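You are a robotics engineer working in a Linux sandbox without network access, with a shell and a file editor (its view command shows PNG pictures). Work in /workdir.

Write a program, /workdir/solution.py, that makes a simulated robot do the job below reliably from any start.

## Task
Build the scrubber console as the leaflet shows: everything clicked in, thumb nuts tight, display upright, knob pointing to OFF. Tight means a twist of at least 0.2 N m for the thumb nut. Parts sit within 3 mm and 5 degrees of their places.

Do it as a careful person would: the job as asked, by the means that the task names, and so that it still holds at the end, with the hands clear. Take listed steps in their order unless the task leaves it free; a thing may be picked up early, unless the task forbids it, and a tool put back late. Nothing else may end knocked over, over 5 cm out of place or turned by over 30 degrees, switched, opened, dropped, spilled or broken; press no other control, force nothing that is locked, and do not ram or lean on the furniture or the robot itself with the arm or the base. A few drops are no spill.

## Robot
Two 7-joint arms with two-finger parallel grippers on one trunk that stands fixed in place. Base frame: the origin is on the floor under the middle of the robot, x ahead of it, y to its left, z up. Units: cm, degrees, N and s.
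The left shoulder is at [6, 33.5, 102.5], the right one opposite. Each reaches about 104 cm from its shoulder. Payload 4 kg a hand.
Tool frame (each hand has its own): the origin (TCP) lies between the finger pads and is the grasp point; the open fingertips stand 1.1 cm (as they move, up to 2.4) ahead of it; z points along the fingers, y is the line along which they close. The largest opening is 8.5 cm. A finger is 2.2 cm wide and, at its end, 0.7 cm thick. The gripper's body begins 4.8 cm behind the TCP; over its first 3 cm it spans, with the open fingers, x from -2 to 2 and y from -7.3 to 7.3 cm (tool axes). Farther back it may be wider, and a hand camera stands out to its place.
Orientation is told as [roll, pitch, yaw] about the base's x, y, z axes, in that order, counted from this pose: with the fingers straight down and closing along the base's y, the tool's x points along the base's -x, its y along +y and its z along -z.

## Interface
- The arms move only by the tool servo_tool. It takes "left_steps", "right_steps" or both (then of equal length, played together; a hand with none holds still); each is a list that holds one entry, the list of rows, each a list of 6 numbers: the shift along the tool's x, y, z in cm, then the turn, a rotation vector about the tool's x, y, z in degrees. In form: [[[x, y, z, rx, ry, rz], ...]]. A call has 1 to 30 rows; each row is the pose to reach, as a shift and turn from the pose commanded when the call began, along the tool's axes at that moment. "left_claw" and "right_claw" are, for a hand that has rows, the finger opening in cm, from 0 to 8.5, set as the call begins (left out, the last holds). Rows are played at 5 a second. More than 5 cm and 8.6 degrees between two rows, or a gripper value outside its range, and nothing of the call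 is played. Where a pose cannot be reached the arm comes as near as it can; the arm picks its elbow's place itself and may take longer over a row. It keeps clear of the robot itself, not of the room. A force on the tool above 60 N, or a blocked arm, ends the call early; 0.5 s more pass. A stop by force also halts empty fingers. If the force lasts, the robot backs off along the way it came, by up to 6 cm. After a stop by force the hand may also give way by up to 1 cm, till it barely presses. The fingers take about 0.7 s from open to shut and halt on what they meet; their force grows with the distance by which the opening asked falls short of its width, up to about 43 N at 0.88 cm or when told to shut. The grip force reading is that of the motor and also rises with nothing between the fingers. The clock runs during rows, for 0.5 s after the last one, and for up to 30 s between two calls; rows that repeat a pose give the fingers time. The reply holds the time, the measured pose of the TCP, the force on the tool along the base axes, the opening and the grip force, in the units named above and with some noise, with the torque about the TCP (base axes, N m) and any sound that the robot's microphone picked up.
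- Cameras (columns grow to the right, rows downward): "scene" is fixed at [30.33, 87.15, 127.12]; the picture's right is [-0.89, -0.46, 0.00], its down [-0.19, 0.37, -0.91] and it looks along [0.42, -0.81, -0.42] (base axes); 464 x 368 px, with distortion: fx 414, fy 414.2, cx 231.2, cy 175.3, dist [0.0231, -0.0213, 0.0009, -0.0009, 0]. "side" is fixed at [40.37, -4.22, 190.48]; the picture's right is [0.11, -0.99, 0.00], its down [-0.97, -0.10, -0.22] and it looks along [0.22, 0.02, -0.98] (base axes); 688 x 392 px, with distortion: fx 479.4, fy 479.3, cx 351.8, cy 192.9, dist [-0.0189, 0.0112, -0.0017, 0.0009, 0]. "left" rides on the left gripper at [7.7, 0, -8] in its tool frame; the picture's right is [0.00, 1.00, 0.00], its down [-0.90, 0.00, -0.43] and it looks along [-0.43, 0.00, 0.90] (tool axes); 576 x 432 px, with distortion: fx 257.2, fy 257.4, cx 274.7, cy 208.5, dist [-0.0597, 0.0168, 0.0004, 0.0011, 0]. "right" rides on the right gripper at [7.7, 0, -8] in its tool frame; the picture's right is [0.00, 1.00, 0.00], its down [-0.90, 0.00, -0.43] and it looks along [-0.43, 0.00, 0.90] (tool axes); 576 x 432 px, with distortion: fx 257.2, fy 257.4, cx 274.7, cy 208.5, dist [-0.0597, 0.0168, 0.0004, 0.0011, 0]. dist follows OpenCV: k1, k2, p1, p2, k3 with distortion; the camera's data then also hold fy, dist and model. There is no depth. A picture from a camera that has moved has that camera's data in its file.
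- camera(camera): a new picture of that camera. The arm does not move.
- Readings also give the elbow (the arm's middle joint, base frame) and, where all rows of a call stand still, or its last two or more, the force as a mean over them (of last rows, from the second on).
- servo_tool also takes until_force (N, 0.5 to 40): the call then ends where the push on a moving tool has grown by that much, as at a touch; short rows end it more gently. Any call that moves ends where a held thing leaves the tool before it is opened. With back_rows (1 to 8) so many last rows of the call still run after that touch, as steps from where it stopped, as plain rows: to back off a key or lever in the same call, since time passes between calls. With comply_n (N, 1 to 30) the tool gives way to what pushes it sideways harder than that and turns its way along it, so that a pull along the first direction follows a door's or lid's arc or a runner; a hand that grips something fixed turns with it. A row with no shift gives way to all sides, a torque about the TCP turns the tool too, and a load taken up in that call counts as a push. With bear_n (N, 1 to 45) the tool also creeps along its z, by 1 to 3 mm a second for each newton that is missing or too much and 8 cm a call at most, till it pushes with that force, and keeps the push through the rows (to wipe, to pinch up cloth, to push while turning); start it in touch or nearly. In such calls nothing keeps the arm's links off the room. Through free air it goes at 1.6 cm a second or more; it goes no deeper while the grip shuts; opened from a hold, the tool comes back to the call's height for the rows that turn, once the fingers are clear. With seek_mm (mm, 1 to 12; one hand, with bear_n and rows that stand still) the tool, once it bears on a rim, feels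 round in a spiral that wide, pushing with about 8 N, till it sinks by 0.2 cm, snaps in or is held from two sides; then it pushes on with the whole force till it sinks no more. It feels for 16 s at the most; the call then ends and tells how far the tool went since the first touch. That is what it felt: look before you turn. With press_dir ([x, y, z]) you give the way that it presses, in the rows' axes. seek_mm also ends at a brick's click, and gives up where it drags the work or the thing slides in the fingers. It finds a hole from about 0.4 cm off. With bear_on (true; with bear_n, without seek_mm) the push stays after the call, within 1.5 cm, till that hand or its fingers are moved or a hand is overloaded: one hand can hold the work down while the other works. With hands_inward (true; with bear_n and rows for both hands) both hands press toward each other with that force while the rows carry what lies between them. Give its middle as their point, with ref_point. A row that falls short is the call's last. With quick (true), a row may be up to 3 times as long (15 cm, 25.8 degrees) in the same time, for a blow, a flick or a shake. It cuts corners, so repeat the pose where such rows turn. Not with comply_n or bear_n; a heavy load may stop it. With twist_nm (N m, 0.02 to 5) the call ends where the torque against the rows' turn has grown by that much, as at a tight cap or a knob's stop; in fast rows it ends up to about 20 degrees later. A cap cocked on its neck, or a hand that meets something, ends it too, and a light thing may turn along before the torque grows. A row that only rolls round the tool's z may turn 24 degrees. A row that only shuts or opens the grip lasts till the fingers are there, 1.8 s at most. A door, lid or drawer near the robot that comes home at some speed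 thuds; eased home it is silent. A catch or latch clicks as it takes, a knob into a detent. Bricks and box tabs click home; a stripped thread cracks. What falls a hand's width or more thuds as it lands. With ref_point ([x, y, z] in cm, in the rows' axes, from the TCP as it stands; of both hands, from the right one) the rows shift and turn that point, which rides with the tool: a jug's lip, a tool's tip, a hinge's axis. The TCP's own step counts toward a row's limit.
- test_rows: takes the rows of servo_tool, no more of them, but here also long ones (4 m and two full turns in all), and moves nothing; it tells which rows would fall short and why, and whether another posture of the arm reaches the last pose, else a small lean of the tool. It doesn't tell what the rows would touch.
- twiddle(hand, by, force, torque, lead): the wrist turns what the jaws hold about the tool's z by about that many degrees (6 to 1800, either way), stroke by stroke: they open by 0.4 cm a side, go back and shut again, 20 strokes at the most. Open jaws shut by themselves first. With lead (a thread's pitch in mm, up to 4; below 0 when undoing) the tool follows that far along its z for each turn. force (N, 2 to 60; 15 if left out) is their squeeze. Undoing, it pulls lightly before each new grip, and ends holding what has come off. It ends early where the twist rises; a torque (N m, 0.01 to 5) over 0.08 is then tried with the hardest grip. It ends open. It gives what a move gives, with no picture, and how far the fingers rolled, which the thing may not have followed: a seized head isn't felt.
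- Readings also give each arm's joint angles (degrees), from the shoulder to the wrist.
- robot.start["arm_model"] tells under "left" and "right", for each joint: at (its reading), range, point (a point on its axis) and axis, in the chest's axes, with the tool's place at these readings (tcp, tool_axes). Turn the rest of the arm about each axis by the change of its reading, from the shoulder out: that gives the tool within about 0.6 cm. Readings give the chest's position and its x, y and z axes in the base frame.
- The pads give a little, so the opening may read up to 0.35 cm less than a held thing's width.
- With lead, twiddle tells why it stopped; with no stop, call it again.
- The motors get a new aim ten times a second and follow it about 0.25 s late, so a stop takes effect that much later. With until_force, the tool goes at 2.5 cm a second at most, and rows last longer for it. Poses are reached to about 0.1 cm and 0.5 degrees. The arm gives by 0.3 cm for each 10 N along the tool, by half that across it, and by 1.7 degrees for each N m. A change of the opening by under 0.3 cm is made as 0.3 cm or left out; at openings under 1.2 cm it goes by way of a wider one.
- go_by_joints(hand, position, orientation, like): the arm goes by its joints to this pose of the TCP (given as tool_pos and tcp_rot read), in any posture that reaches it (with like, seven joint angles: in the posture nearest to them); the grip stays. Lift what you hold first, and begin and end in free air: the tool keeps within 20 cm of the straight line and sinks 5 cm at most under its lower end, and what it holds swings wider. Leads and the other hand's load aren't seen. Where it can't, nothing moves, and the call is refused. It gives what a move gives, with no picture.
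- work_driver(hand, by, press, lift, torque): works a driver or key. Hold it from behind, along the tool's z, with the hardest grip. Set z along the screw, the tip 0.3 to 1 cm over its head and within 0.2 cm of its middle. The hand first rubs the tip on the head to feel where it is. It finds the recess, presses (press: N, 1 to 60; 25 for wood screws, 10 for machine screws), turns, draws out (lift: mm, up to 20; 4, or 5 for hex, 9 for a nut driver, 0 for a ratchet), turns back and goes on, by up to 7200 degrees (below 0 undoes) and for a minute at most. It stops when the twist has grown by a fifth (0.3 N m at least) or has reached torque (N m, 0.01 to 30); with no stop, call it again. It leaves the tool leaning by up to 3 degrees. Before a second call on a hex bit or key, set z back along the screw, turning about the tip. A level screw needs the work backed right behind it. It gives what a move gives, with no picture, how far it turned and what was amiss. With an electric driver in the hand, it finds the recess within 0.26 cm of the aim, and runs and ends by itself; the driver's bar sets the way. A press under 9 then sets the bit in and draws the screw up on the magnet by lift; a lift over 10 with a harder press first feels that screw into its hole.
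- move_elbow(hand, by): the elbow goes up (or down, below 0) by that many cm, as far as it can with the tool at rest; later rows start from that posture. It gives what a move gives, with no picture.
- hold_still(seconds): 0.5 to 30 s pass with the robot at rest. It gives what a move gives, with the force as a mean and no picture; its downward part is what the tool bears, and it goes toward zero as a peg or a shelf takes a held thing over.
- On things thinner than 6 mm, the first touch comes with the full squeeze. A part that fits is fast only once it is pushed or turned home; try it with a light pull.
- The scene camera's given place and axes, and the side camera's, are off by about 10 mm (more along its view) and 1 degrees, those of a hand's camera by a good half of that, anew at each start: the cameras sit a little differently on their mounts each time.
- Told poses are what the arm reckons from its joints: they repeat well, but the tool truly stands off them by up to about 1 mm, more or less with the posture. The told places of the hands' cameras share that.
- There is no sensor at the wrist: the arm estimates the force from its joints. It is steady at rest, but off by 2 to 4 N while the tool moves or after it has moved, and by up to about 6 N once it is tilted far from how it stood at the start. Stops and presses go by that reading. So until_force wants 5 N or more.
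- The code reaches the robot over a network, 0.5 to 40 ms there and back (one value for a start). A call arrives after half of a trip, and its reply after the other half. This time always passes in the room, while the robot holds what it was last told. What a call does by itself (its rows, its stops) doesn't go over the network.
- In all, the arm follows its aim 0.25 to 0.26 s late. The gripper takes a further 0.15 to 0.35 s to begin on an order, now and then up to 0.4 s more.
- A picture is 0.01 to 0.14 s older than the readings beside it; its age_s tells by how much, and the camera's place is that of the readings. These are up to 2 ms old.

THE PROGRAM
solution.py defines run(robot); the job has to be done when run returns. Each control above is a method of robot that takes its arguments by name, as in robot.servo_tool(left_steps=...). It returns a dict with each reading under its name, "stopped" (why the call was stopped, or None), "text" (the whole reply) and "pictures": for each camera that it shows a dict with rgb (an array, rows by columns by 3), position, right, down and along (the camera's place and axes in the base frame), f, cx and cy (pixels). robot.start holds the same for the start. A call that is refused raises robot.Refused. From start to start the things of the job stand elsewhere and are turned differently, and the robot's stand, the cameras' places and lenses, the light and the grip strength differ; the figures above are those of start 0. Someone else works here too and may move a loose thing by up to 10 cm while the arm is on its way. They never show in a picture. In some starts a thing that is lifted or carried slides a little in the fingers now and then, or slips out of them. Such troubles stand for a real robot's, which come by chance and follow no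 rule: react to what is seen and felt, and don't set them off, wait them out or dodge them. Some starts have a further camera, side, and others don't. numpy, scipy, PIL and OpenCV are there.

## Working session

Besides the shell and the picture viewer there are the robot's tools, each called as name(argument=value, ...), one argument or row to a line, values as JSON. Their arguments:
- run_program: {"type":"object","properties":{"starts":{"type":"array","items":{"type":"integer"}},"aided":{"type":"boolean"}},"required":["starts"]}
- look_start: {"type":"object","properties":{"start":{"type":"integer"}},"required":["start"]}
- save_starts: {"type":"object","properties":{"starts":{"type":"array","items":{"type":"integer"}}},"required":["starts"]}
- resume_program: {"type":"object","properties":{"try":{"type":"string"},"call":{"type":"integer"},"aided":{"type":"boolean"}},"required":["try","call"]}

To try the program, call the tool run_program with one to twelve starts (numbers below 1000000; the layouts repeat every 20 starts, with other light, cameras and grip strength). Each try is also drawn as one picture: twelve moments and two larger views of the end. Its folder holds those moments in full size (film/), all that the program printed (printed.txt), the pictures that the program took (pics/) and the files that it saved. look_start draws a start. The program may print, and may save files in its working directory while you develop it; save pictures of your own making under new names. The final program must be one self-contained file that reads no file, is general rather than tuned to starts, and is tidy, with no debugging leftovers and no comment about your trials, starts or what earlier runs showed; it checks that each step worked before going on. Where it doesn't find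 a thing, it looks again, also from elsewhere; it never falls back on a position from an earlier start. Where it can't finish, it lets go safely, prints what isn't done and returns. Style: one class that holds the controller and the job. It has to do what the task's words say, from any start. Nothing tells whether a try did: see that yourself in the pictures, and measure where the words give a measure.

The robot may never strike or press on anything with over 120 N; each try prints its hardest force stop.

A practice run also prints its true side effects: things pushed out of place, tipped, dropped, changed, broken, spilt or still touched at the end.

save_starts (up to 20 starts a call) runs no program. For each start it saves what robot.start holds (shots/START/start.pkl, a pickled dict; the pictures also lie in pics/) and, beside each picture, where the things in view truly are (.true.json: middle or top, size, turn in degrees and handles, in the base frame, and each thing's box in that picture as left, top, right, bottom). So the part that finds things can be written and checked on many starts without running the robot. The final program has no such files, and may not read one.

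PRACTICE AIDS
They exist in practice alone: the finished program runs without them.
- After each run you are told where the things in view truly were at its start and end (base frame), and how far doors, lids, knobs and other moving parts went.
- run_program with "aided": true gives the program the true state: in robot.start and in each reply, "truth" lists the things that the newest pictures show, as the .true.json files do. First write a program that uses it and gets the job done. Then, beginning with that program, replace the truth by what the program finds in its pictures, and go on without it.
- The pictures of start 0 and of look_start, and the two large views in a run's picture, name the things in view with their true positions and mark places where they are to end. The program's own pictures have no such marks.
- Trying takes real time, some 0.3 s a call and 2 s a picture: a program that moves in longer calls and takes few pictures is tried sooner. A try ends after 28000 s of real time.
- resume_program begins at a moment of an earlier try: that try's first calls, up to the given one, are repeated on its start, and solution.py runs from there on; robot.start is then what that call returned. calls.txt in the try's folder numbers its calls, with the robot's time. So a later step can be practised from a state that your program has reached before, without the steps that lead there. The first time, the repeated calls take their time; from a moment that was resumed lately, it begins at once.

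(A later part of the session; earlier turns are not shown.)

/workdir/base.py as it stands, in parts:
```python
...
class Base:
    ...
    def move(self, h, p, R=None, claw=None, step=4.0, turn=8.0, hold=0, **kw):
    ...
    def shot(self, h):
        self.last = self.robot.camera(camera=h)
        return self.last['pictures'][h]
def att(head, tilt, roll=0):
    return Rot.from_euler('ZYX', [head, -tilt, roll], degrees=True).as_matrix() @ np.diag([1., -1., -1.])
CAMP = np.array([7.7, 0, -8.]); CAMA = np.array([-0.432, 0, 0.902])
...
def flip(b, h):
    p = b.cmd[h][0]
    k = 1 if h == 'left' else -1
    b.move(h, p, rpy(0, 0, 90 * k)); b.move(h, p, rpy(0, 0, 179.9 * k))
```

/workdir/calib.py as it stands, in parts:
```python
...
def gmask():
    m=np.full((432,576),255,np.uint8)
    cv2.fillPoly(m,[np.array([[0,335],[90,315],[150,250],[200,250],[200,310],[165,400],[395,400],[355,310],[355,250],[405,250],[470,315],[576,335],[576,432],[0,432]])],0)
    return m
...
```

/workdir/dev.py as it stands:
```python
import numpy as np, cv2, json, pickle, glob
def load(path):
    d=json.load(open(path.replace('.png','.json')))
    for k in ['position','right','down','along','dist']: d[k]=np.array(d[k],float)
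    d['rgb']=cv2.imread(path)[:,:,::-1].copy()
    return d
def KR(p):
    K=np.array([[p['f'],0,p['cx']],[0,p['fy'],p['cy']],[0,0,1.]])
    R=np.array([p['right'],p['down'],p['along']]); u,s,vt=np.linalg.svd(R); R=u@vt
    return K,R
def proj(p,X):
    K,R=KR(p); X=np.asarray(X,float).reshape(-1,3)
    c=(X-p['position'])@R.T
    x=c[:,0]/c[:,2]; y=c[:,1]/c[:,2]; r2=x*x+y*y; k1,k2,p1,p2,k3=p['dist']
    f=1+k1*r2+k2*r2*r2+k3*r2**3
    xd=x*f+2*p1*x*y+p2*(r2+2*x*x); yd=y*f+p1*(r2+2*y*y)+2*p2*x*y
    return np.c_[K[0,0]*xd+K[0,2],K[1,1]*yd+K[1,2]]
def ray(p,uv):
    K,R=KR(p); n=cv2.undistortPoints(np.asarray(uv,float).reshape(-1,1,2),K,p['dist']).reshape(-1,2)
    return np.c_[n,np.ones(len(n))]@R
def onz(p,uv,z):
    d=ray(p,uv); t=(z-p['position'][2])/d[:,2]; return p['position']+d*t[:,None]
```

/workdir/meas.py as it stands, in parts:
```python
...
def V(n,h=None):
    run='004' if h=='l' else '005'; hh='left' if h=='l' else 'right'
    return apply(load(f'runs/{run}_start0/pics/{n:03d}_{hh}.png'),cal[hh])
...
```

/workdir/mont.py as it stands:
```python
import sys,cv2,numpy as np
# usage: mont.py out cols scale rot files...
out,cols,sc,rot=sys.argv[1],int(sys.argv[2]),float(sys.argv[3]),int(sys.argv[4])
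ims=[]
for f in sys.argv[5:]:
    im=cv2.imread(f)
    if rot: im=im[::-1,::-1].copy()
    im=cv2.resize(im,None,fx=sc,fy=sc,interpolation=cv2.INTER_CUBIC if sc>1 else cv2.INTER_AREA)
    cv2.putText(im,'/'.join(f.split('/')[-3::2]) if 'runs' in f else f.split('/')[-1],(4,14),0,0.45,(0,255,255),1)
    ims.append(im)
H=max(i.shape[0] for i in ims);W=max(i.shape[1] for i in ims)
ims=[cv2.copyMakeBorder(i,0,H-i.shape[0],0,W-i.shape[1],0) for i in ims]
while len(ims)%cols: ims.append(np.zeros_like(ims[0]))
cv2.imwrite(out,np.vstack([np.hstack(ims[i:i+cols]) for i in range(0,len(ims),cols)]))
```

View /workdir/v/b.png

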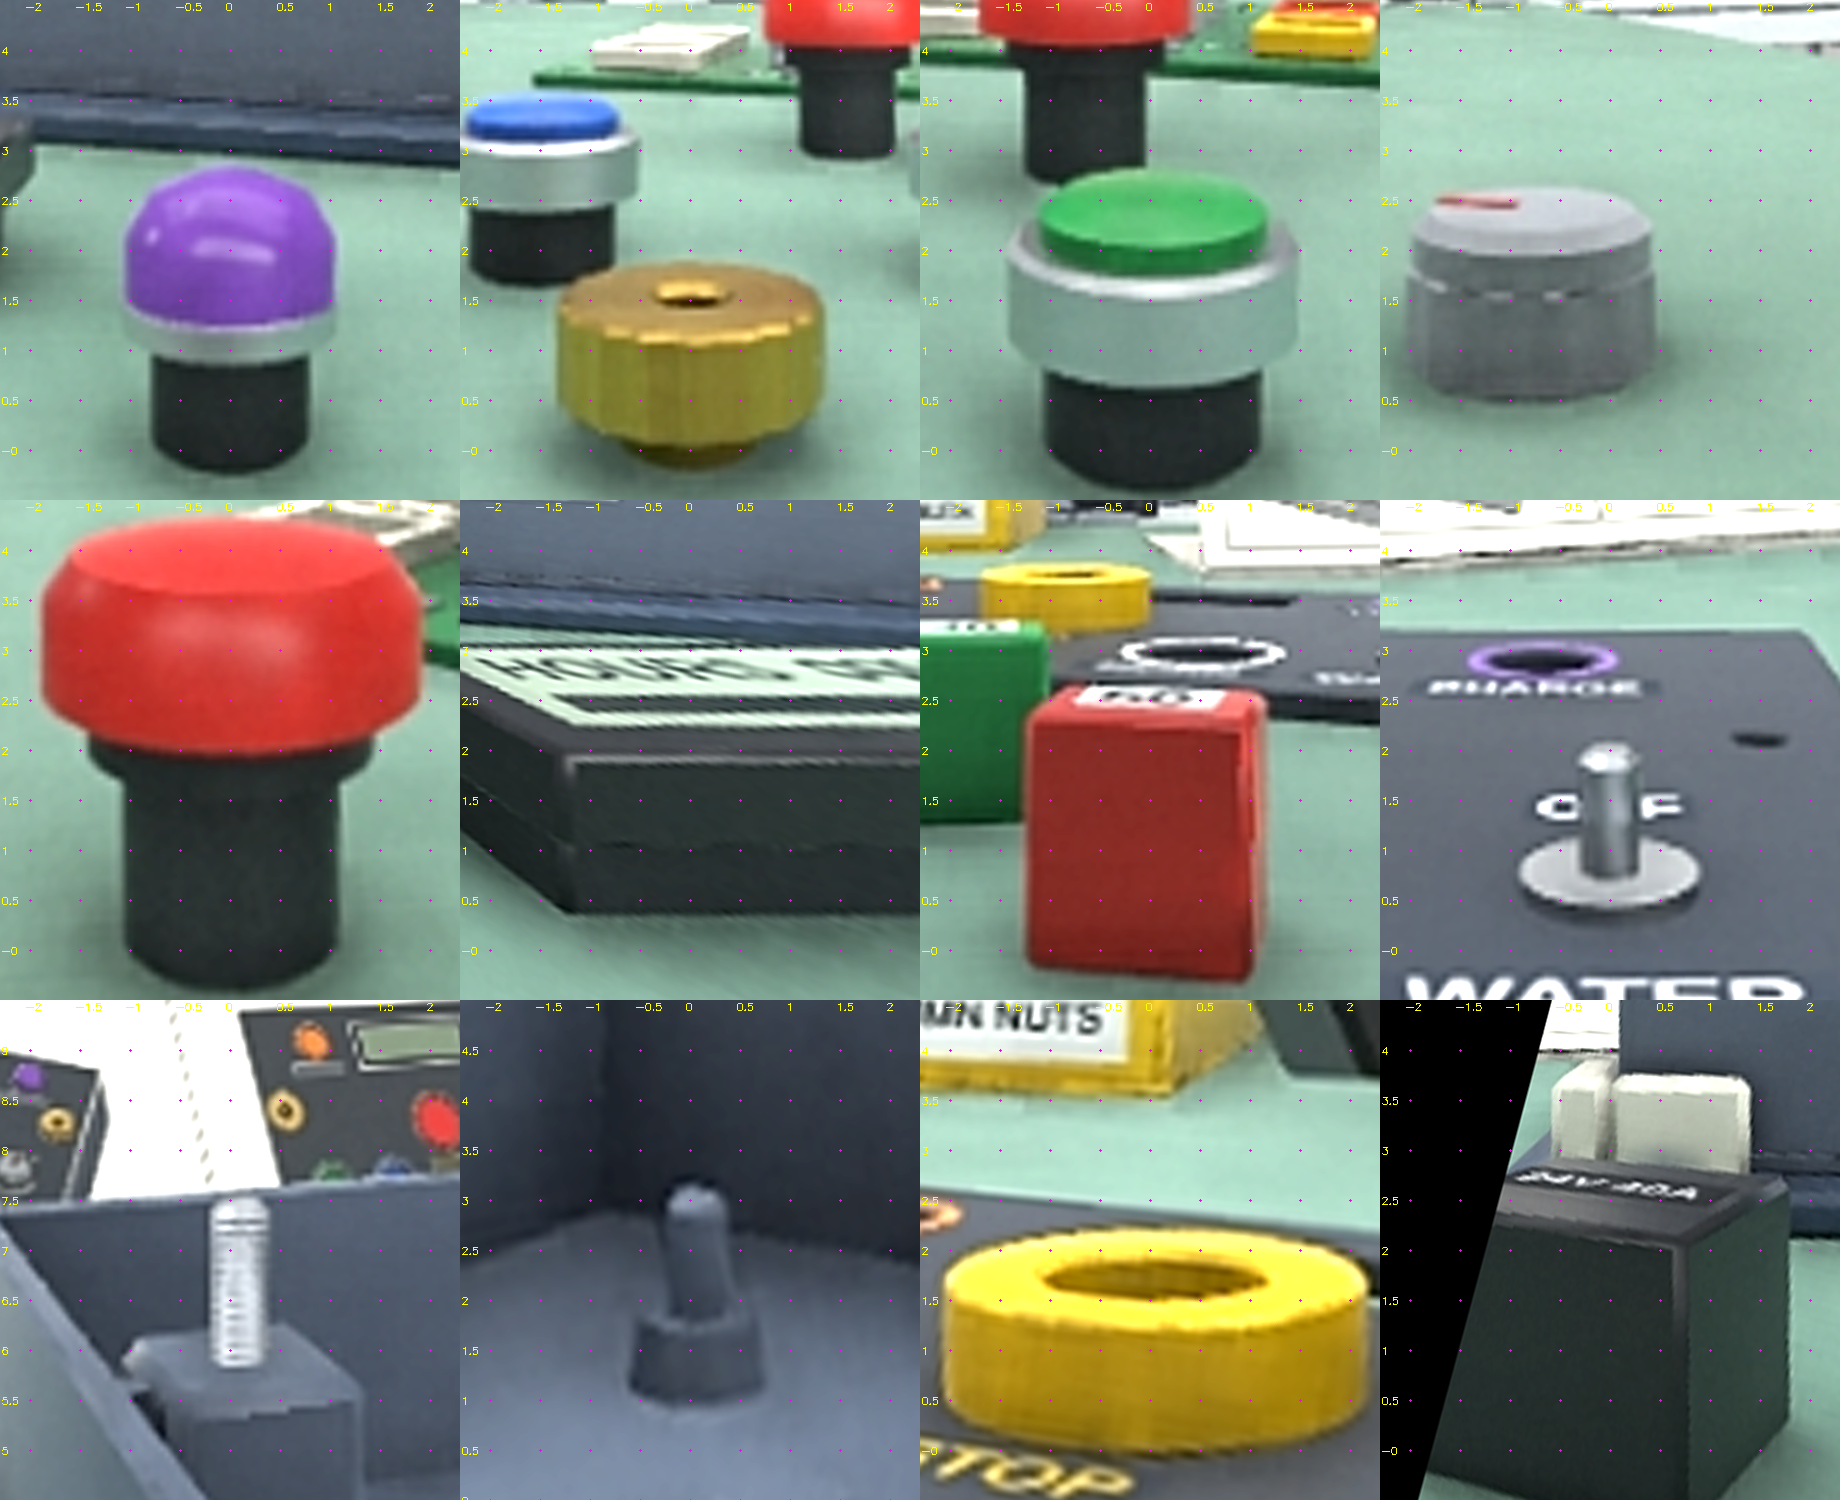

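```bash
cd /workdir
cat > efit.py <<'EOF'
from meas import *
from scipy.optimize import least_squares
from scipy.spatial.transform import Rotation as Rot
def circle(cx,cy,r,z,d,n=40):
    a=np.arange(n)*2*np.pi/n; N=np.c_[np.cos(a),np.sin(a),0*a]
    return np.c_[N*r+[cx,cy,z],N,np.tile(np.array(d,float)/np.linalg.norm(d),(n,1))]
def rect(cx,cy,w,h,z,d,n=(12,12),m=0.8,sides='lrtb'):
    o=[]
    for s,N,L,k in (('r',(1,0),h,n[1]),('l',(-1,0),h,n[1]),('t',(0,1),w,n[0]),('b',(0,-1),w,n[0])):
        if s in sides:
            for t in np.linspace(-m,m,k): o.append([cx+N[0]*w/2-N[1]*t*L/2,cy+N[1]*h/2+N[0]*t*L/2,z,N[0],N[1],0,*(np.array(d,float)/np.linalg.norm(d))])
    return np.array(o)
from calib import gmask
GM=gmask()
def assoc(p,M,T,reach):
    P=M[:,:3]@T[0].T+T[1]; N=M[:,3:6]@T[0].T; Tn=np.cross([0,0,1],M[:,3:6])@T[0].T
    uv=proj(p,P); t=proj(p,P+.01*Tn)-uv; t/=np.linalg.norm(t,axis=1)[:,None]; n=np.c_[t[:,1],-t[:,0]]
    n*=np.sign(((proj(p,P+.01*N)-uv)*n).sum(1))[:,None]
    s=np.arange(-reach-1,reach+1.01,.25); im=cv2.GaussianBlur(p['rgb'].astype(np.float32),(0,0),.6)
    q=(uv[:,None]+s[None,:,None]*n[:,None]).astype(np.float32)
    pr=(cv2.remap(im,q[...,0],q[...,1],cv2.INTER_CUBIC)*M[:,None,6:9]).sum(2)
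    g=pr[:,4:]-pr[:,:-4]; s=s[2:-2]; k=np.argmax(g[:,1:-1],1)+1; i=np.arange(len(k))
    a,b,c=g[i,k-1],g[i,k],g[i,k+1]; ok=(b>=a)&(b>=c)&(b>4)
    off=s[k]+.25*.5*(a-c)/np.minimum(a-2*b+c,-1e-6)
    u=np.clip(uv.astype(int),0,[575,431]); ok&=(GM[u[:,1],u[:,0]]>0)&(uv[:,0]>4)&(uv[:,0]<571)&(uv[:,1]>4)
    return uv+off[:,None]*n,n,ok
def fitgeo(Ps,fn,par,free,o,perview=(.002,.05)):
    par=dict(par); x=np.zeros(6+6*len(Ps)); 
    def T(x,i): return (Rot.from_rotvec(x[:3]+x[6+6*i:9+6*i])*Rot.from_euler('z',o[2],degrees=True)).as_matrix(),np.array([o[0],o[1],74])+x[3:6]+x[9+6*i:12+6*i]
    for reach in (3,2,1.5,1.5):
        A=[assoc(p,fn(par),T(x,i),reach) for i,p in enumerate(Ps)]
        def res(y):
            q=dict(par); q.update(zip(free,y[len(x):])); M=fn(q); r=[]
            for i,(p,(e,n,ok)) in enumerate(zip(Ps,A)):
                R,t=T(y,i); r.append(((proj(p,M[:,:3]@R.T+t)-e)*n).sum(1)[ok])
            return np.concatenate(r+[(y[6:len(x)].reshape(-1,2,3)/np.array(perview)[None,:,None]).ravel()*.3,y[:2]*300])
        r=least_squares(res,np.r_[x,[par[k] for k in free]],loss='cauchy',f_scale=.4,max_nfev=15); x=r.x[:len(x)]; par.update(zip(free,r.x[len(x):]))
    print('med',np.median(abs(r.fun)).round(3),'pose',np.degrees(x[:3]).round(2),x[3:6].round(3)); print(x[6:].reshape(-1,6)[:,3:].round(2).tolist())
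    print({k:round(float(par[k]),3) for k in free}); return par,x
EOF
cat > g1.py <<'EOF'
from efit import *
F=(77.4,34.1,-108); B=(84.4,-31.6,-108); H=(76,0,-90)
col=dict(o=(240,155,85),p=(160,105,215),g=(80,170,105),b=(70,110,200),w=(250,250,250))
bg=np.array([78,82,95]); tb=np.array([125,160,138])
def fas(q):
    M=[rect(0,0,q['W'],q['H'],.6,tb-bg,(30,20))]
    for k,r in (('o','s'),('p','s'),('g','l'),('b','l'),('w','l')):
        d=np.array(col[k])-bg; M+=[circle(q[k+'x'],q[k+'y'],q[r+'o'],q['rz'],-d),circle(q[k+'x'],q[k+'y'],q[r+'i'],q['rz'],d)]
    M+=[circle(q['cx'],q['cy'],q['cr'],q['cz'],(-1,-1,.3)),circle(q['cx'],q['cy'],q['ci'],q['cz'],(1,1,0))]
    M+=[rect(q['dx'],q['dy'],q['dw'],q['dh'],.6,(1,1,1)),circle(-q['hx'],q['hy'],q['hr'],.6,(1,1,1),16),circle(q['hx'],q['hy'],q['hr'],.6,(1,1,1),16),circle(q['kx'],q['ky'],q['kr'],q['kz'],(-1,-1,-1))]
    return np.vstack(M)
par=dict(W=26,H=16,ox=-8,oy=5.4,px=8,py=5.4,gx=-9.2,gy=-4.6,bx=-4.6,by=-4.6,wx=4.6,wy=-4.6,so=1.33,si=1.05,lo=1.7,li=1.45,rz=.6,cx=0,cy=-.8,cr=2.1,cz=1.7,ci=1.15,dx=0,dy=5,dw=8.95,dh=2.75,hx=11.3,hy=.8,hr=.38,kx=9.2,ky=-4.6,kr=.9,kz=.8)
fitgeo([V(n,'l') for n in (10,12,15,17,26,28,31,33)],fas,par,list(par),F)
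pcb=np.array([70,140,90])
def brd(q):
    M=[rect(0,0,q['W'],q['H'],.6,tb-pcb,(30,20))]
    for y in ('ry1','ry2'): M+=[rect(q['rx'],q[y],q['rw'],q['rw'],q['rz'],(-1,-.6,-.8))]
    for y,d in (('fy1',(0,-1,0)),('fy2',(-1,.4,0)),('fy3',(-1,-.3,.2))): M+=[rect(q['fx'],q[y],q['fw'],q['fh'],q['fz'],d)]
    for i in range(-3,4): M+=[rect(q['sx']+i*q['sp'],q['sy'],q['sw'],q['sh'],q['sz'],(-1,-1,-1),(1,8),0.7 ,'lr'),rect(q['sx']+i*q['sp'],q['sy'],q['sw'],q['sh'],q['sz'],(-1,-1,-1),(1,1),0 ,'tb')]
    M+=[circle(q['h1x'],q['h1y'],q['hr'],.6,(0,1,0),16),circle(q['h2x'],q['h2y'],q['hr'],.6,(0,1,0),16)]
    return np.vstack(M)
par=dict(W=17.6,H=10,rx=-5.4,ry1=2.1,ry2=-2.1,rw=3.5,rz=1.4,fx=5,fy1=3.1,fy2=0,fy3=-3.1,fw=2.9,fh=2.2,fz=1.3,sx=0,sy=0,sp=.53,sw=.22,sh=5,sz=2.5,h1x=7.8,h1y=3.2,h2x=-7.8,h2y=-4,hr=.37)
fitgeo([V(n,'r') for n in (11,13,15,18,27,29,31,34)],brd,par,list(par),(84.45,-31.55,-108))
def hou(q):
    M=[rect(0,0,q['W'],q['H'],q['z'],(.3,1,.1),(30,20)),rect(0,0,q['Wi'],q['Hi'],q['z'],(1,1,1),(30,20))]
    for k in 'abcdef': M+=[circle(q[k+'x'],q[k+'y'],q['br'],q['bz'],(-1,-1,-1),20)]
    for k in 'ef': M+=[circle(q[k+'px'],q[k+'py'],.28,q['pz'],(-1,-1,-1),10)]
    for k in 'lr': M+=[rect(q[k+'x'],q[k+'y'],2,2,q['z2'],(-1,-1,-1),(6,6)),circle(q[k+'sx'],q[k+'sy'],.27,q['sz'],(-1,-1,-1),12)]
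    return np.vstack(M)
par=dict(W=25.8,H=15.8,Wi=25.1,Hi=15.1,z=5.95,ax=-3,ay=0,bx=4,by=0,cx=-7.8,cy=4,dx=7.8,dy=-4,ex=7.8,ey=3.2,fx=-7.8,fy=-4,epx=7.8,epy=3.2,fpx=-7.8,fpy=-4,pz=3.0,br=.6,bz=1.8,lx=-11.2,ly=.8,rx=11.3,ry=.8,z2=5.95,lsx=-11.3,lsy=.8,rsx=11.3,rsy=.8,sz=7.4)
fitgeo([V(n,'l') for n in (39,41,43,46,48,50)]+[V(37,'r'),V(39,'r')],hou,par,list(par),H)
EOF
time python3 g1.py
```

```text
med 0.101 pose [0.   0.02 0.32] [-0.027  0.018 -0.156]
[[-0.01, 0.01, 0.0], [-0.0, 0.02, 0.0], [0.03, 0.01, -0.02], [0.0, -0.03, 0.01], [0.01, 0.01, 0.01], [-0.01, -0.01, 0.02], [-0.01, -0.0, -0.04], [-0.0, -0.01, -0.0]]
{'W': 26.09, 'H': 16.072, 'ox': -7.999, 'oy': 5.398, 'px': 8.004, 'py': 5.396, 'gx': -9.204, 'gy': -4.507, 'bx': -4.602, 'by': -4.507, 'wx': 4.6, 'wy': -4.505, 'so': 1.308, 'si': 1.061, 'lo': 1.709, 'li': 1.462, 'rz': 0.756, 'cx': 0.005, 'cy': -0.81, 'cr': 2.097, 'cz': 1.858, 'ci': 1.126, 'dx': 0.013, 'dy': 4.982, 'dw': 9.044, 'dh': 2.854, 'hx': 11.32, 'hy': 0.785, 'hr': 0.381, 'kx': 9.203, 'ky': -4.51, 'kr': 0.906, 'kz': 0.935}
med 0.122 pose [-0.06  0.04  0.  ] [ 0.022  0.023 -0.248]
[[0.03, 0.01, 0.0], [-0.0, -0.01, 0.05], [0.01, 0.0, 0.01], [-0.02, -0.01, -0.05], [0.01, -0.01, 0.01], [-0.02, -0.01, 0.01], [0.0, 0.04, -0.0], [-0.01, 0.0, -0.03]]
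{'W': 17.75, 'H': 10.118, 'rx': -5.401, 'ry1': 2.093, 'ry2': -2.116, 'rw': 3.507, 'rz': 1.435, 'fx': 5.034, 'fy1': 3.099, 'fy2': -0.015, 'fy3': -3.118, 'fw': 2.894, 'fh': 2.196, 'fz': 1.414, 'sx': 0.014, 'sy': -0.01, 'sp': 0.534, 'sw': 0.224, 'sh': 5.03, 'sz': 2.776, 'h1x': 7.871, 'h1y': 3.221, 'h2x': -7.841, 'h2y': -4.039, 'hr': 0.372}
med 0.153 pose [-0.01  0.   -0.05] [-0.008 -0.013 -6.397]
[[-0.04, -0.01, -0.02], [-0.0, 0.02, 0.03], [-0.01, -0.01, -0.03], [0.01, -0.02, -0.0], [-0.02, -0.04, -0.03], [-0.01, -0.01, -0.02], [0.05, 0.04, 0.03], [0.04, 0.06, 0.06]]
{'W': 25.998, 'H': 16.025, 'Wi': 25.192, 'Hi': 15.214, 'z': 12.316, 'ax': -2.998, 'ay': 0.006, 'bx': 3.986, 'by': 0.003, 'cx': -7.788, 'cy': 4.001, 'dx': 7.78, 'dy': -3.987, 'ex': 7.775, 'ey': 3.192, 'fx': -7.789, 'fy': -3.98, 'epx': 7.683, 'epy': 3.16, 'fpx': -7.686, 'fpy': -3.978, 'pz': 9.505, 'br': 0.593, 'bz': 8.336, 'lx': -11.28, 'ly': 0.799, 'rx': 11.28, 'ry': 0.794, 'z2': 12.211, 'lsx': -11.221, 'lsy': 0.821, 'rsx': 11.248, 'rsy': 0.732, 'sz': 13.878}
real	1m41.469s
user	1m51.880s
sys	0m0.782s
```

```bash
cd /workdir
cat > ex5.py <<'EOF'
import pickle, os
def cam_at(b, h, c, R):
    p = np.array(c, float) - R @ CAMP
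    b.move(h, p, R, hold=2, step=4.5, turn=8.4)
    return b.shot(h)
def run(robot):
    b = Base(robot); out = []
    truth = robot.start['truth']
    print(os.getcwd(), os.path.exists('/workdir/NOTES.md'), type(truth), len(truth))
    for h, s in (('left', 1), ('right', -1)):
        b.move(h, [50, 40 * s, 102]); flip(b, h)
    for h, s in (('left', 1), ('right', -1)):
        for c, hd, t in (((60, 38, 106), 0, 25.5), ((78, 38, 106), 0, 25.5), ((60, 14, 106), 0, 25.5),
                         ((73, 0, 100), 10, 25.5), ((76, 3, 96), -70, 25.5), ((66, 3, 104), -20, 45), ((78, 6, 99), -25, 12)):
            cam_at(b, h, [c[0], c[1] * s, c[2]], att(hd * s, t))
        for t in sorted(truth, key=lambda t: t['centre'][1] * s):
            c = t['centre']
            if c[1] * s > 0 and t['size'][0] < 12:
                cam_at(b, h, [c[0] - 0.5, c[1], 92.5], att(0, 25.5))
            elif c[1] * s > 0:
                cam_at(b, h, [c[0] - 3, c[1], 95], att(t['yaw'] + 90, 25.5))
        b.move(h, [50, 45 * s, 100], att(0, 25))
EOF
cat base.py ex5.py > solution.py
```

```text
(no output)
```

run_program(
  starts=[1],
  aided=true,
)

```text
start 1: the program ran to its end; ended at 79 s after 68 calls; force stops 0; side effects: none; picture: runs/007_start1/film.png
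truly, at the start (base frame, cm): relay board middle [84.8, -27.2, 75.2], turned -82.0 degrees; console fascia middle [78.6, 34.2, 75.0], turned -112.0 degrees; plug-in relay middle [60.0, 12.4, 75.3], turned -81.0 degrees; plug-in relay middle [59.7, 18.3, 75.3], turned -96.0 degrees; cartridge fuse middle [56.7, 27.0, 75.2], turned -74.0 degrees; cartridge fuse middle [61.2, 41.9, 75.2], turned -92.0 degrees; cartridge fuse middle [55.6, 22.6, 75.2], turned -83.0 degrees; thumb nut middle [74.0, -28.7, 74.7], turned -85.0 degrees; thumb nut middle [73.7, -21.1, 74.7], turned -102.0 degrees; push button middle [54.4, -28.2, 75.2], turned -121.0 degrees; push button middle [64.1, -25.6, 75.2], turned -107.0 degrees; push button middle [57.9, -38.0, 75.2], turned -65.0 degrees; signal lens middle [54.9, -13.8, 75.3], turned -65.0 degrees; signal lens middle [62.3, -18.6, 75.3], turned -99.0 degrees; stop button middle [66.2, -37.1, 76.0], turned -94.0 degrees; hour display middle [56.7, 3.2, 75.0], turned -112.0 degrees
truly, at the end (base frame, cm): relay board middle [84.8, -27.2, 75.2], turned -82.0 degrees; console fascia middle [78.6, 34.2, 75.0], turned -112.0 degrees; plug-in relay middle [60.0, 12.4, 75.3], turned -81.0 degrees; plug-in relay middle [59.7, 18.3, 75.3], turned -96.0 degrees; cartridge fuse middle [56.7, 27.0, 75.2], turned -74.0 degrees; cartridge fuse middle [61.2, 41.9, 75.2], turned -92.0 degrees; cartridge fuse middle [55.6, 22.6, 75.2], turned -83.0 degrees; thumb nut middle [74.0, -28.7, 74.7], turned -85.0 degrees; thumb nut middle [73.7, -21.1, 74.7], turned -102.0 degrees; push button middle [54.4, -28.2, 75.2], turned -121.0 degrees; push button middle [64.1, -25.6, 75.2], turned -107.0 degrees; push button middle [57.9, -38.0, 75.2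], turned -65.0 degrees; signal lens middle [54.9, -13.8, 75.3], turned -65.0 degrees; signal lens middle [62.3, -18.6, 75.3], turned -99.0 degrees; stop button middle [66.2, -37.1, 76.0], turned -94.0 degrees; hour display middle [56.7, 3.2, 75.0], turned -112.0 degrees
/workdir/runs/007_start1 True <class 'list'> 16
```

```bash
cd /workdir; R=$(ls -d runs/* | tail -1); ls $R/pics | grep png | tr '\n' ' '; python3 mont.py v/a.png 5 0.66 0 $(ls $R/pics/*_left.png | sed -n 2,9p) $(ls $R/pics/*_right.png | sed -n 2,13p)
```

```text
000_left.png 000_right.png 000_scene.png 000_side.png 010_left.png 013_left.png 015_left.png 017_left.png 020_left.png 022_left.png 024_left.png 027_left.png 029_left.png 031_left.png 033_left.png 036_left.png 038_left.png 040_left.png 044_right.png 046_right.png 049_right.png 051_right.png 053_right.png 056_right.png 058_right.png 060_right.png 063_right.png 065_right.png 067_right.png 070_right.png 072_right.png 074_right.png 077_right.png 079_right.png 
```

View /workdir/v/a.png

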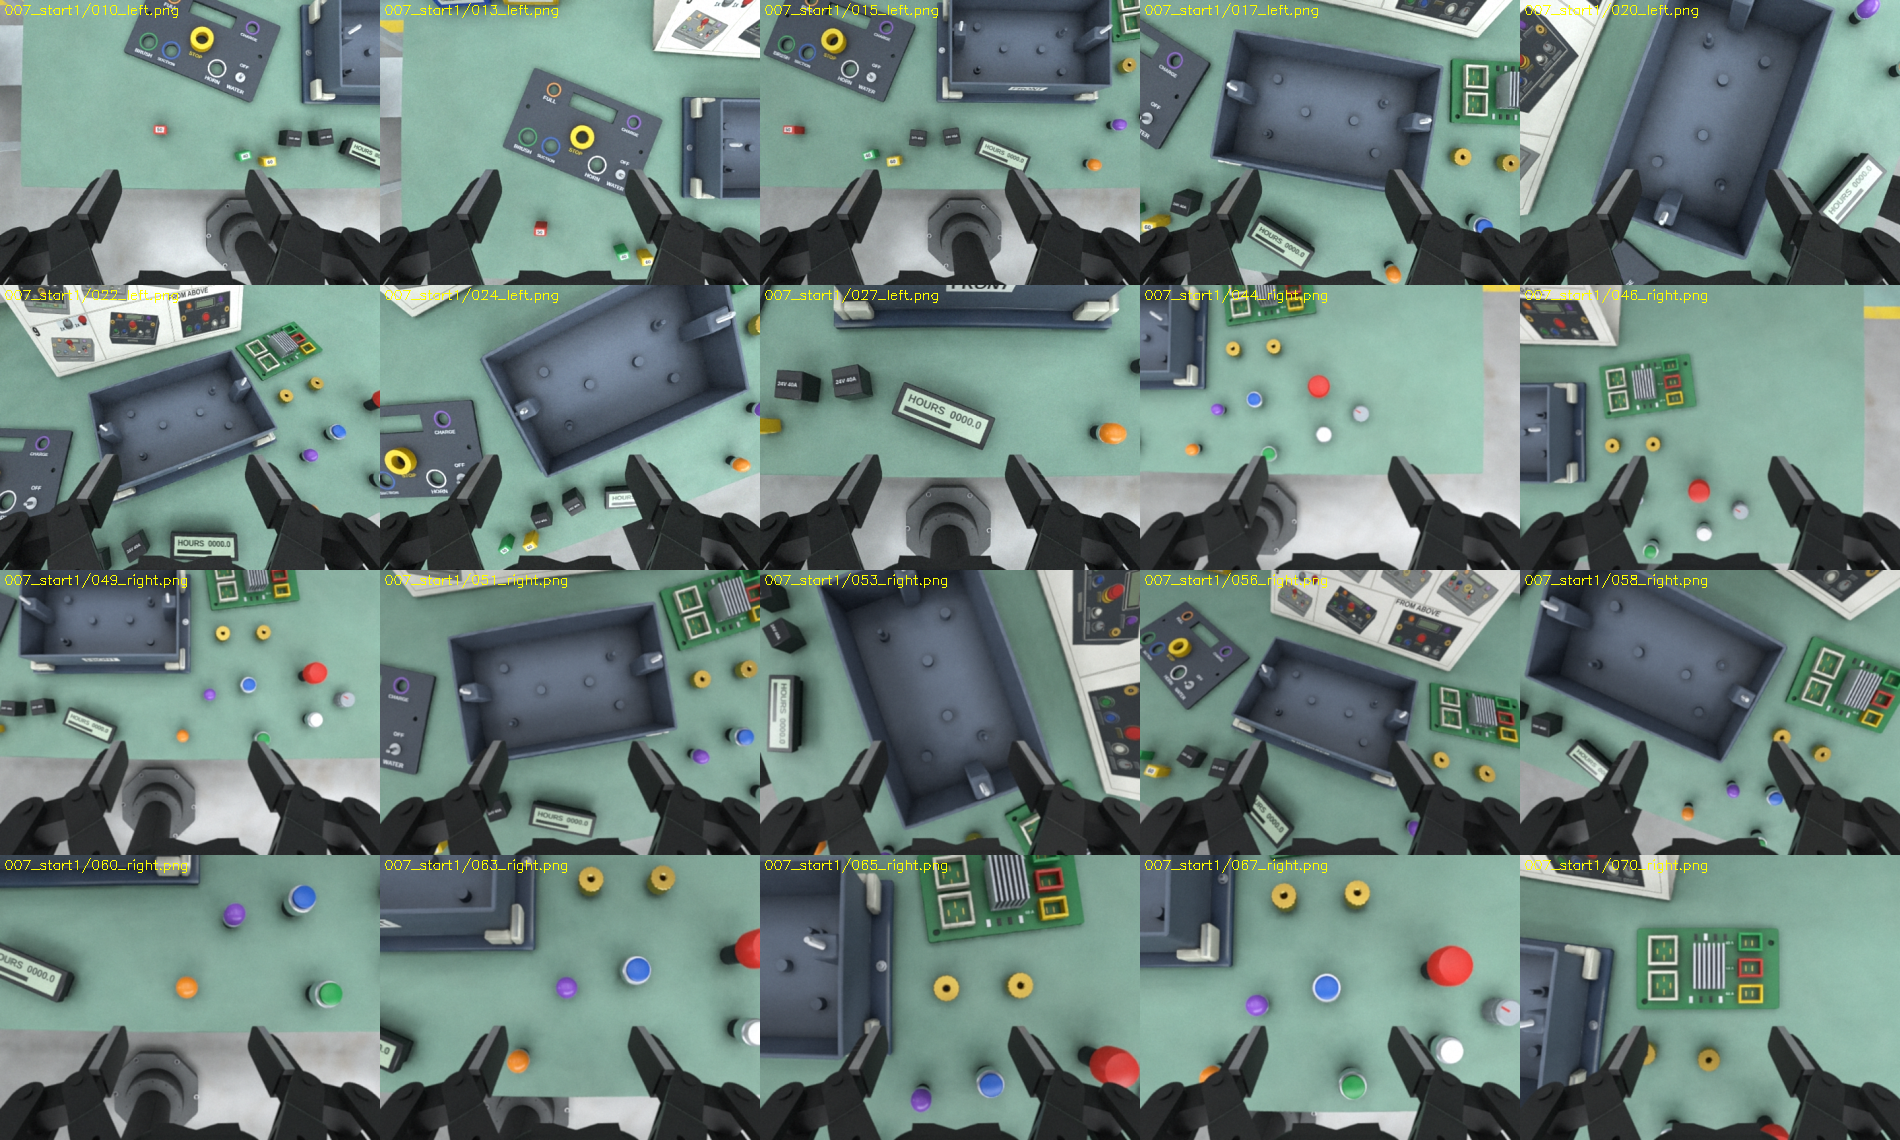

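run_program(
  starts=[9,12,13,18,26,37],
  aided=true,
)

```text
start 9: the program ran to its end; ended at 78 s after 68 calls; force stops 0; side effects: none; picture: runs/008_start9/film.png
truly, at the start (base frame, cm): relay board middle [80.1, -31.9, 75.2], turned -114.0 degrees; console fascia middle [74.5, 31.2, 75.0], turned -83.0 degrees; plug-in relay middle [55.5, 10.9, 75.3], turned -49.0 degrees; plug-in relay middle [60.6, 20.9, 75.3], turned -91.0 degrees; cartridge fuse middle [53.2, 24.3, 75.2], turned -62.0 degrees; cartridge fuse middle [54.7, 36.6, 75.2], turned -74.0 degrees; cartridge fuse middle [58.4, 27.4, 75.2], turned -99.0 degrees; thumb nut middle [65.0, -26.0, 74.7], turned -104.0 degrees; thumb nut middle [67.3, -33.1, 74.7], turned -100.0 degrees; push button middle [55.0, -24.9, 75.2], turned -83.0 degrees; push button middle [53.6, -19.6, 75.2], turned -98.0 degrees; push button middle [60.4, -35.5, 75.2], turned -84.0 degrees; signal lens middle [69.2, -18.6, 75.3], turned -97.0 degrees; signal lens middle [61.7, -17.6, 75.3], turned -83.0 degrees; stop button middle [66.5, -42.4, 76.0], turned -103.0 degrees; hour display middle [60.1, -1.1, 75.0], turned -56.0 degrees
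truly, at the end (base frame, cm): relay board middle [80.1, -31.9, 75.2], turned -114.0 degrees; console fascia middle [74.5, 31.2, 75.0], turned -83.0 degrees; plug-in relay middle [55.5, 10.9, 75.3], turned -49.0 degrees; plug-in relay middle [60.6, 20.9, 75.3], turned -91.0 degrees; cartridge fuse middle [53.2, 24.3, 75.2], turned -62.0 degrees; cartridge fuse middle [54.7, 36.6, 75.2], turned -74.0 degrees; cartridge fuse middle [58.4, 27.4, 75.2], turned -99.0 degrees; thumb nut middle [65.0, -26.0, 74.7], turned -104.0 degrees; thumb nut middle [67.3, -33.1, 74.7], turned -100.0 degrees; push button middle [55.0, -24.9, 75.2], turned -83.0 degrees; push button middle [53.6, -19.6, 75.2], turned -98.0 degrees; push button middle [60.4, -35.5, 75.2], turned -84.0 degrees; signal lens middle [69.2, -18.6, 75.3], turned -97.0 degrees; signal lens middle [61.7, -17.6, 75.3], turned -83.0 degrees; stop button middle [66.5, -42.4, 76.0], turned -103.0 degrees; hour display middle [60.1, -1.1, 75.0], turned -56.0 degrees
/workdir/runs/008_start9 True <class 'list'> 16

start 12: the program ran to its end; ended at 77 s after 68 calls; force stops 0; side effects: none; picture: runs/008_start12/film.png
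truly, at the start (base frame, cm): relay board middle [89.2, -32.7, 75.2], turned -83.0 degrees; console fascia middle [79.4, 35.2, 75.0], turned -107.0 degrees; plug-in relay middle [56.5, 12.1, 75.3], turned -92.0 degrees; plug-in relay middle [59.3, 18.8, 75.3], turned -105.0 degrees; cartridge fuse middle [57.8, 31.9, 75.2], turned -63.0 degrees; cartridge fuse middle [63.4, 36.3, 75.2], turned -76.0 degrees; cartridge fuse middle [65.6, 25.3, 75.2], turned -90.0 degrees; thumb nut middle [76.6, -19.9, 74.7], turned -87.0 degrees; thumb nut middle [75.3, -28.6, 74.7], turned -118.0 degrees; push button middle [58.0, -31.1, 75.2], turned -66.0 degrees; push button middle [67.5, -22.3, 75.2], turned -100.0 degrees; push button middle [68.8, -28.7, 75.2], turned -72.0 degrees; signal lens middle [56.1, -18.0, 75.3], turned -108.0 degrees; signal lens middle [62.1, -10.5, 75.3], turned -109.0 degrees; stop button middle [70.0, -41.6, 76.0], turned -80.0 degrees; hour display middle [59.6, 0.2, 75.0], turned -53.0 degrees
truly, at the end (base frame, cm): relay board middle [89.2, -32.7, 75.2], turned -83.0 degrees; console fascia middle [79.4, 35.2, 75.0], turned -107.0 degrees; plug-in relay middle [56.5, 12.1, 75.3], turned -92.0 degrees; plug-in relay middle [59.3, 18.8, 75.3], turned -105.0 degrees; cartridge fuse middle [57.8, 31.9, 75.2], turned -63.0 degrees; cartridge fuse middle [63.4, 36.3, 75.2], turned -76.0 degrees; cartridge fuse middle [65.6, 25.3, 75.2], turned -90.0 degrees; thumb nut middle [76.6, -19.9, 74.7], turned -87.0 degrees; thumb nut middle [75.3, -28.6, 74.7], turned -118.0 degrees; push button middle [58.0, -31.1, 75.2], turned -66.0 degrees; push button middle [67.5, -22.3, 75.2], turned -100.0 degrees; push button middle [68.8, -28.7,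 75.2], turned -72.0 degrees; signal lens middle [56.1, -18.0, 75.3], turned -108.0 degrees; signal lens middle [62.1, -10.5, 75.3], turned -109.0 degrees; stop button middle [70.0, -41.6, 76.0], turned -80.0 degrees; hour display middle [59.6, 0.2, 75.0], turned -53.0 degrees
/workdir/runs/008_start12 True <class 'list'> 16

start 13: the program ran to its end; ended at 77 s after 68 calls; force stops 0; side effects: none; picture: runs/008_start13/film.png
truly, at the start (base frame, cm): relay board middle [82.1, -32.5, 75.2], turned -125.0 degrees; console fascia middle [83.9, 31.1, 75.0], turned -102.0 degrees; plug-in relay middle [66.2, 22.5, 75.3], turned -100.0 degrees; plug-in relay middle [56.4, 8.9, 75.3], turned -120.0 degrees; cartridge fuse middle [53.5, 25.5, 75.2], turned -74.0 degrees; cartridge fuse middle [58.0, 37.1, 75.2], turned -101.0 degrees; cartridge fuse middle [59.0, 19.0, 75.2], turned -132.0 degrees; thumb nut middle [68.9, -23.2, 74.7], turned -92.0 degrees; thumb nut middle [68.4, -27.7, 74.7], turned -99.0 degrees; push button middle [54.5, -19.4, 75.2], turned -115.0 degrees; push button middle [62.3, -22.9, 75.2], turned -106.0 degrees; push button middle [56.8, -32.3, 75.2], turned -106.0 degrees; signal lens middle [53.7, -10.7, 75.3], turned -63.0 degrees; signal lens middle [71.1, -18.3, 75.3], turned -98.0 degrees; stop button middle [68.2, -37.4, 76.0], turned -54.0 degrees; hour display middle [61.1, -0.9, 75.0], turned -95.0 degrees
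truly, at the end (base frame, cm): relay board middle [82.1, -32.5, 75.2], turned -125.0 degrees; console fascia middle [83.9, 31.1, 75.0], turned -102.0 degrees; plug-in relay middle [66.2, 22.5, 75.3], turned -100.0 degrees; plug-in relay middle [53.1, 1.0, 75.3], turned -116.0 degrees; cartridge fuse middle [53.5, 25.5, 75.2], turned -74.0 degrees; cartridge fuse middle [58.0, 37.1, 75.2], turned -101.0 degrees; cartridge fuse middle [59.0, 19.0, 75.2], turned -132.0 degrees; thumb nut middle [68.9, -23.2, 74.7], turned -92.0 degrees; thumb nut middle [68.4, -27.7, 74.7], turned -99.0 degrees; push button middle [54.5, -19.4, 75.2], turned -115.0 degrees; push button middle [62.3, -22.9, 75.2], turned -106.0 degrees; push button middle [56.8, -32.3, 75.2], turned -106.0 degrees; signal lens middle [53.7, -10.7, 75.3], turned -63.0 degrees; signal lens middle [71.1, -18.3, 75.3], turned -98.0 degrees; stop button middle [68.2, -37.4, 76.0], turned -54.0 degrees; hour display middle [61.1, -0.9, 75.0], turned -95.0 degrees
/workdir/runs/008_start13 True <class 'list'> 16

start 18: the program ran to its end; ended at 79 s after 68 calls; force stops 0; side effects: none; picture: runs/008_start18/film.png
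truly, at the start (base frame, cm): relay board middle [86.9, -32.2, 75.2], turned -74.0 degrees; console fascia middle [77.7, 33.6, 75.0], turned -92.0 degrees; plug-in relay middle [56.5, 10.4, 75.3], turned -102.0 degrees; plug-in relay middle [62.4, 10.4, 75.3], turned -113.0 degrees; cartridge fuse middle [59.0, 19.2, 75.2], turned -95.0 degrees; cartridge fuse middle [61.9, 41.3, 75.2], turned -85.0 degrees; cartridge fuse middle [54.2, 19.9, 75.2], turned -118.0 degrees; thumb nut middle [74.1, -27.0, 74.7], turned -109.0 degrees; thumb nut middle [66.5, -32.7, 74.7], turned -121.0 degrees; push button middle [53.4, -27.0, 75.2], turned -82.0 degrees; push button middle [61.0, -29.5, 75.2], turned -83.0 degrees; push button middle [73.0, -34.4, 75.2], turned -101.0 degrees; signal lens middle [54.3, -7.7, 75.3], turned -107.0 degrees; signal lens middle [61.0, -9.5, 75.3], turned -121.0 degrees; stop button middle [71.4, -43.4, 76.0], turned -58.0 degrees; hour display middle [56.4, 1.4, 75.0], turned -66.0 degrees
truly, at the end (base frame, cm): relay board middle [86.9, -32.2, 75.2], turned -74.0 degrees; console fascia middle [77.7, 33.6, 75.0], turned -92.0 degrees; plug-in relay middle [56.5, 10.4, 75.3], turned -102.0 degrees; plug-in relay middle [62.4, 10.4, 75.3], turned -113.0 degrees; cartridge fuse middle [59.0, 19.2, 75.2], turned -95.0 degrees; cartridge fuse middle [61.9, 41.3, 75.2], turned -85.0 degrees; cartridge fuse middle [54.2, 19.9, 75.2], turned -118.0 degrees; thumb nut middle [74.1, -27.0, 74.7], turned -109.0 degrees; thumb nut middle [66.5, -32.7, 74.7], turned -121.0 degrees; push button middle [53.4, -27.0, 75.2], turned -82.0 degrees; push button middle [61.0, -29.5, 75.2], turned -83.0 degrees; push button middle [73.0, -34.4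, 75.2], turned -101.0 degrees; signal lens middle [54.3, -7.7, 75.3], turned -107.0 degrees; signal lens middle [61.0, -9.5, 75.3], turned -121.0 degrees; stop button middle [71.4, -43.4, 76.0], turned -58.0 degrees; hour display middle [56.4, 1.4, 75.0], turned -66.0 degrees
/workdir/runs/008_start18 True <class 'list'> 16

start 26: the program ran to its end; ended at 75 s after 68 calls; force stops 0; side effects: none; picture: runs/008_start26/film.png
truly, at the start (base frame, cm): relay board middle [82.1, -29.3, 75.2], turned -125.0 degrees; console fascia middle [73.1, 33.9, 75.0], turned -87.0 degrees; plug-in relay middle [57.8, 9.8, 75.3], turned -88.0 degrees; plug-in relay middle [56.1, 20.7, 75.3], turned -105.0 degrees; cartridge fuse middle [59.1, 32.4, 75.2], turned -69.0 degrees; cartridge fuse middle [58.4, 39.3, 75.2], turned -90.0 degrees; cartridge fuse middle [63.4, 16.0, 75.2], turned -82.0 degrees; thumb nut middle [65.7, -21.5, 74.7], turned -81.0 degrees; thumb nut middle [64.9, -31.0, 74.7], turned -96.0 degrees; push button middle [57.1, -30.7, 75.2], turned -76.0 degrees; push button middle [58.7, -25.1, 75.2], turned -86.0 degrees; push button middle [55.4, -37.5, 75.2], turned -88.0 degrees; signal lens middle [61.6, -16.9, 75.3], turned -91.0 degrees; signal lens middle [55.1, -4.1, 75.3], turned -94.0 degrees; stop button middle [66.3, -38.1, 76.0], turned -88.0 degrees; hour display middle [60.6, -1.8, 75.0], turned -82.0 degrees
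truly, at the end (base frame, cm): relay board middle [82.1, -29.3, 75.2], turned -125.0 degrees; console fascia middle [73.1, 33.9, 75.0], turned -87.0 degrees; plug-in relay middle [57.8, 9.8, 75.3], turned -88.0 degrees; plug-in relay middle [56.1, 20.7, 75.3], turned -105.0 degrees; cartridge fuse middle [59.1, 32.4, 75.2], turned -69.0 degrees; cartridge fuse middle [58.4, 39.3, 75.2], turned -90.0 degrees; cartridge fuse middle [63.4, 16.0, 75.2], turned -82.0 degrees; thumb nut middle [65.7, -21.5, 74.7], turned -81.0 degrees; thumb nut middle [64.9, -31.0, 74.7], turned -96.0 degrees; push button middle [57.1, -30.7, 75.2], turned -76.0 degrees; push button middle [58.7, -25.1, 75.2], turned -86.0 degrees; push button middle [55.4, -37.5, 75.2], turned -88.0 degrees; signal lens middle [61.6, -16.9, 75.3], turned -91.0 degrees; signal lens middle [55.1, -4.1, 75.3], turned -94.0 degrees; stop button middle [66.3, -38.1, 76.0], turned -88.0 degrees; hour display middle [60.6, -1.8, 75.0], turned -82.0 degrees
/workdir/runs/008_start26 True <class 'list'> 16

start 37: the program ran to its end; ended at 77 s after 68 calls; force stops 0; side effects: none; picture: runs/008_start37/film.png
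truly, at the start (base frame, cm): relay board middle [79.2, -27.5, 75.2], turned -83.0 degrees; console fascia middle [77.9, 36.3, 75.0], turned -72.0 degrees; plug-in relay middle [55.9, 8.7, 75.3], turned -67.0 degrees; plug-in relay middle [62.0, 14.8, 75.3], turned -99.0 degrees; cartridge fuse middle [59.6, 32.8, 75.2], turned -58.0 degrees; cartridge fuse middle [55.2, 36.1, 75.2], turned -76.0 degrees; cartridge fuse middle [56.5, 26.7, 75.2], turned -83.0 degrees; thumb nut middle [64.4, -18.8, 74.7], turned -123.0 degrees; thumb nut middle [68.6, -26.7, 74.7], turned -118.0 degrees; push button middle [54.1, -24.1, 75.2], turned -91.0 degrees; push button middle [61.3, -28.6, 75.2], turned -89.0 degrees; push button middle [65.7, -39.7, 75.2], turned -54.0 degrees; signal lens middle [53.8, -7.9, 75.3], turned -75.0 degrees; signal lens middle [61.2, -2.9, 75.3], turned -85.0 degrees; stop button middle [81.1, -41.6, 76.0], turned -77.0 degrees; hour display middle [56.6, -0.2, 75.0], turned -93.0 degrees
truly, at the end (base frame, cm): relay board middle [79.2, -27.5, 75.2], turned -83.0 degrees; console fascia middle [77.9, 36.3, 75.0], turned -72.0 degrees; plug-in relay middle [55.9, 8.7, 75.3], turned -67.0 degrees; plug-in relay middle [62.0, 14.8, 75.3], turned -99.0 degrees; cartridge fuse middle [59.6, 32.8, 75.2], turned -58.0 degrees; cartridge fuse middle [55.2, 36.1, 75.2], turned -76.0 degrees; cartridge fuse middle [56.5, 26.7, 75.2], turned -83.0 degrees; thumb nut middle [64.4, -18.8, 74.7], turned -123.0 degrees; thumb nut middle [68.6, -26.7, 74.7], turned -118.0 degrees; push button middle [54.1, -24.1, 75.2], turned -91.0 degrees; push button middle [61.3, -28.6, 75.2], turned -89.0 degrees; push button middle [65.7, -39.7, 75.2], turned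 -54.0 degrees; signal lens middle [53.8, -7.9, 75.3], turned -75.0 degrees; signal lens middle [61.2, -2.9, 75.3], turned -85.0 degrees; stop button middle [81.1, -41.6, 76.0], turned -77.0 degrees; hour display middle [53.6, -0.6, 75.0], turned -82.0 degrees
/workdir/runs/008_start37 True <class 'list'> 16
```

```bash
cd /workdir; ls runs
```

```text
002_start1
003_start0
004_start0
005_start0
006_start0
007_start1
008_start12
008_start13
008_start18
008_start26
008_start37
008_start9
```

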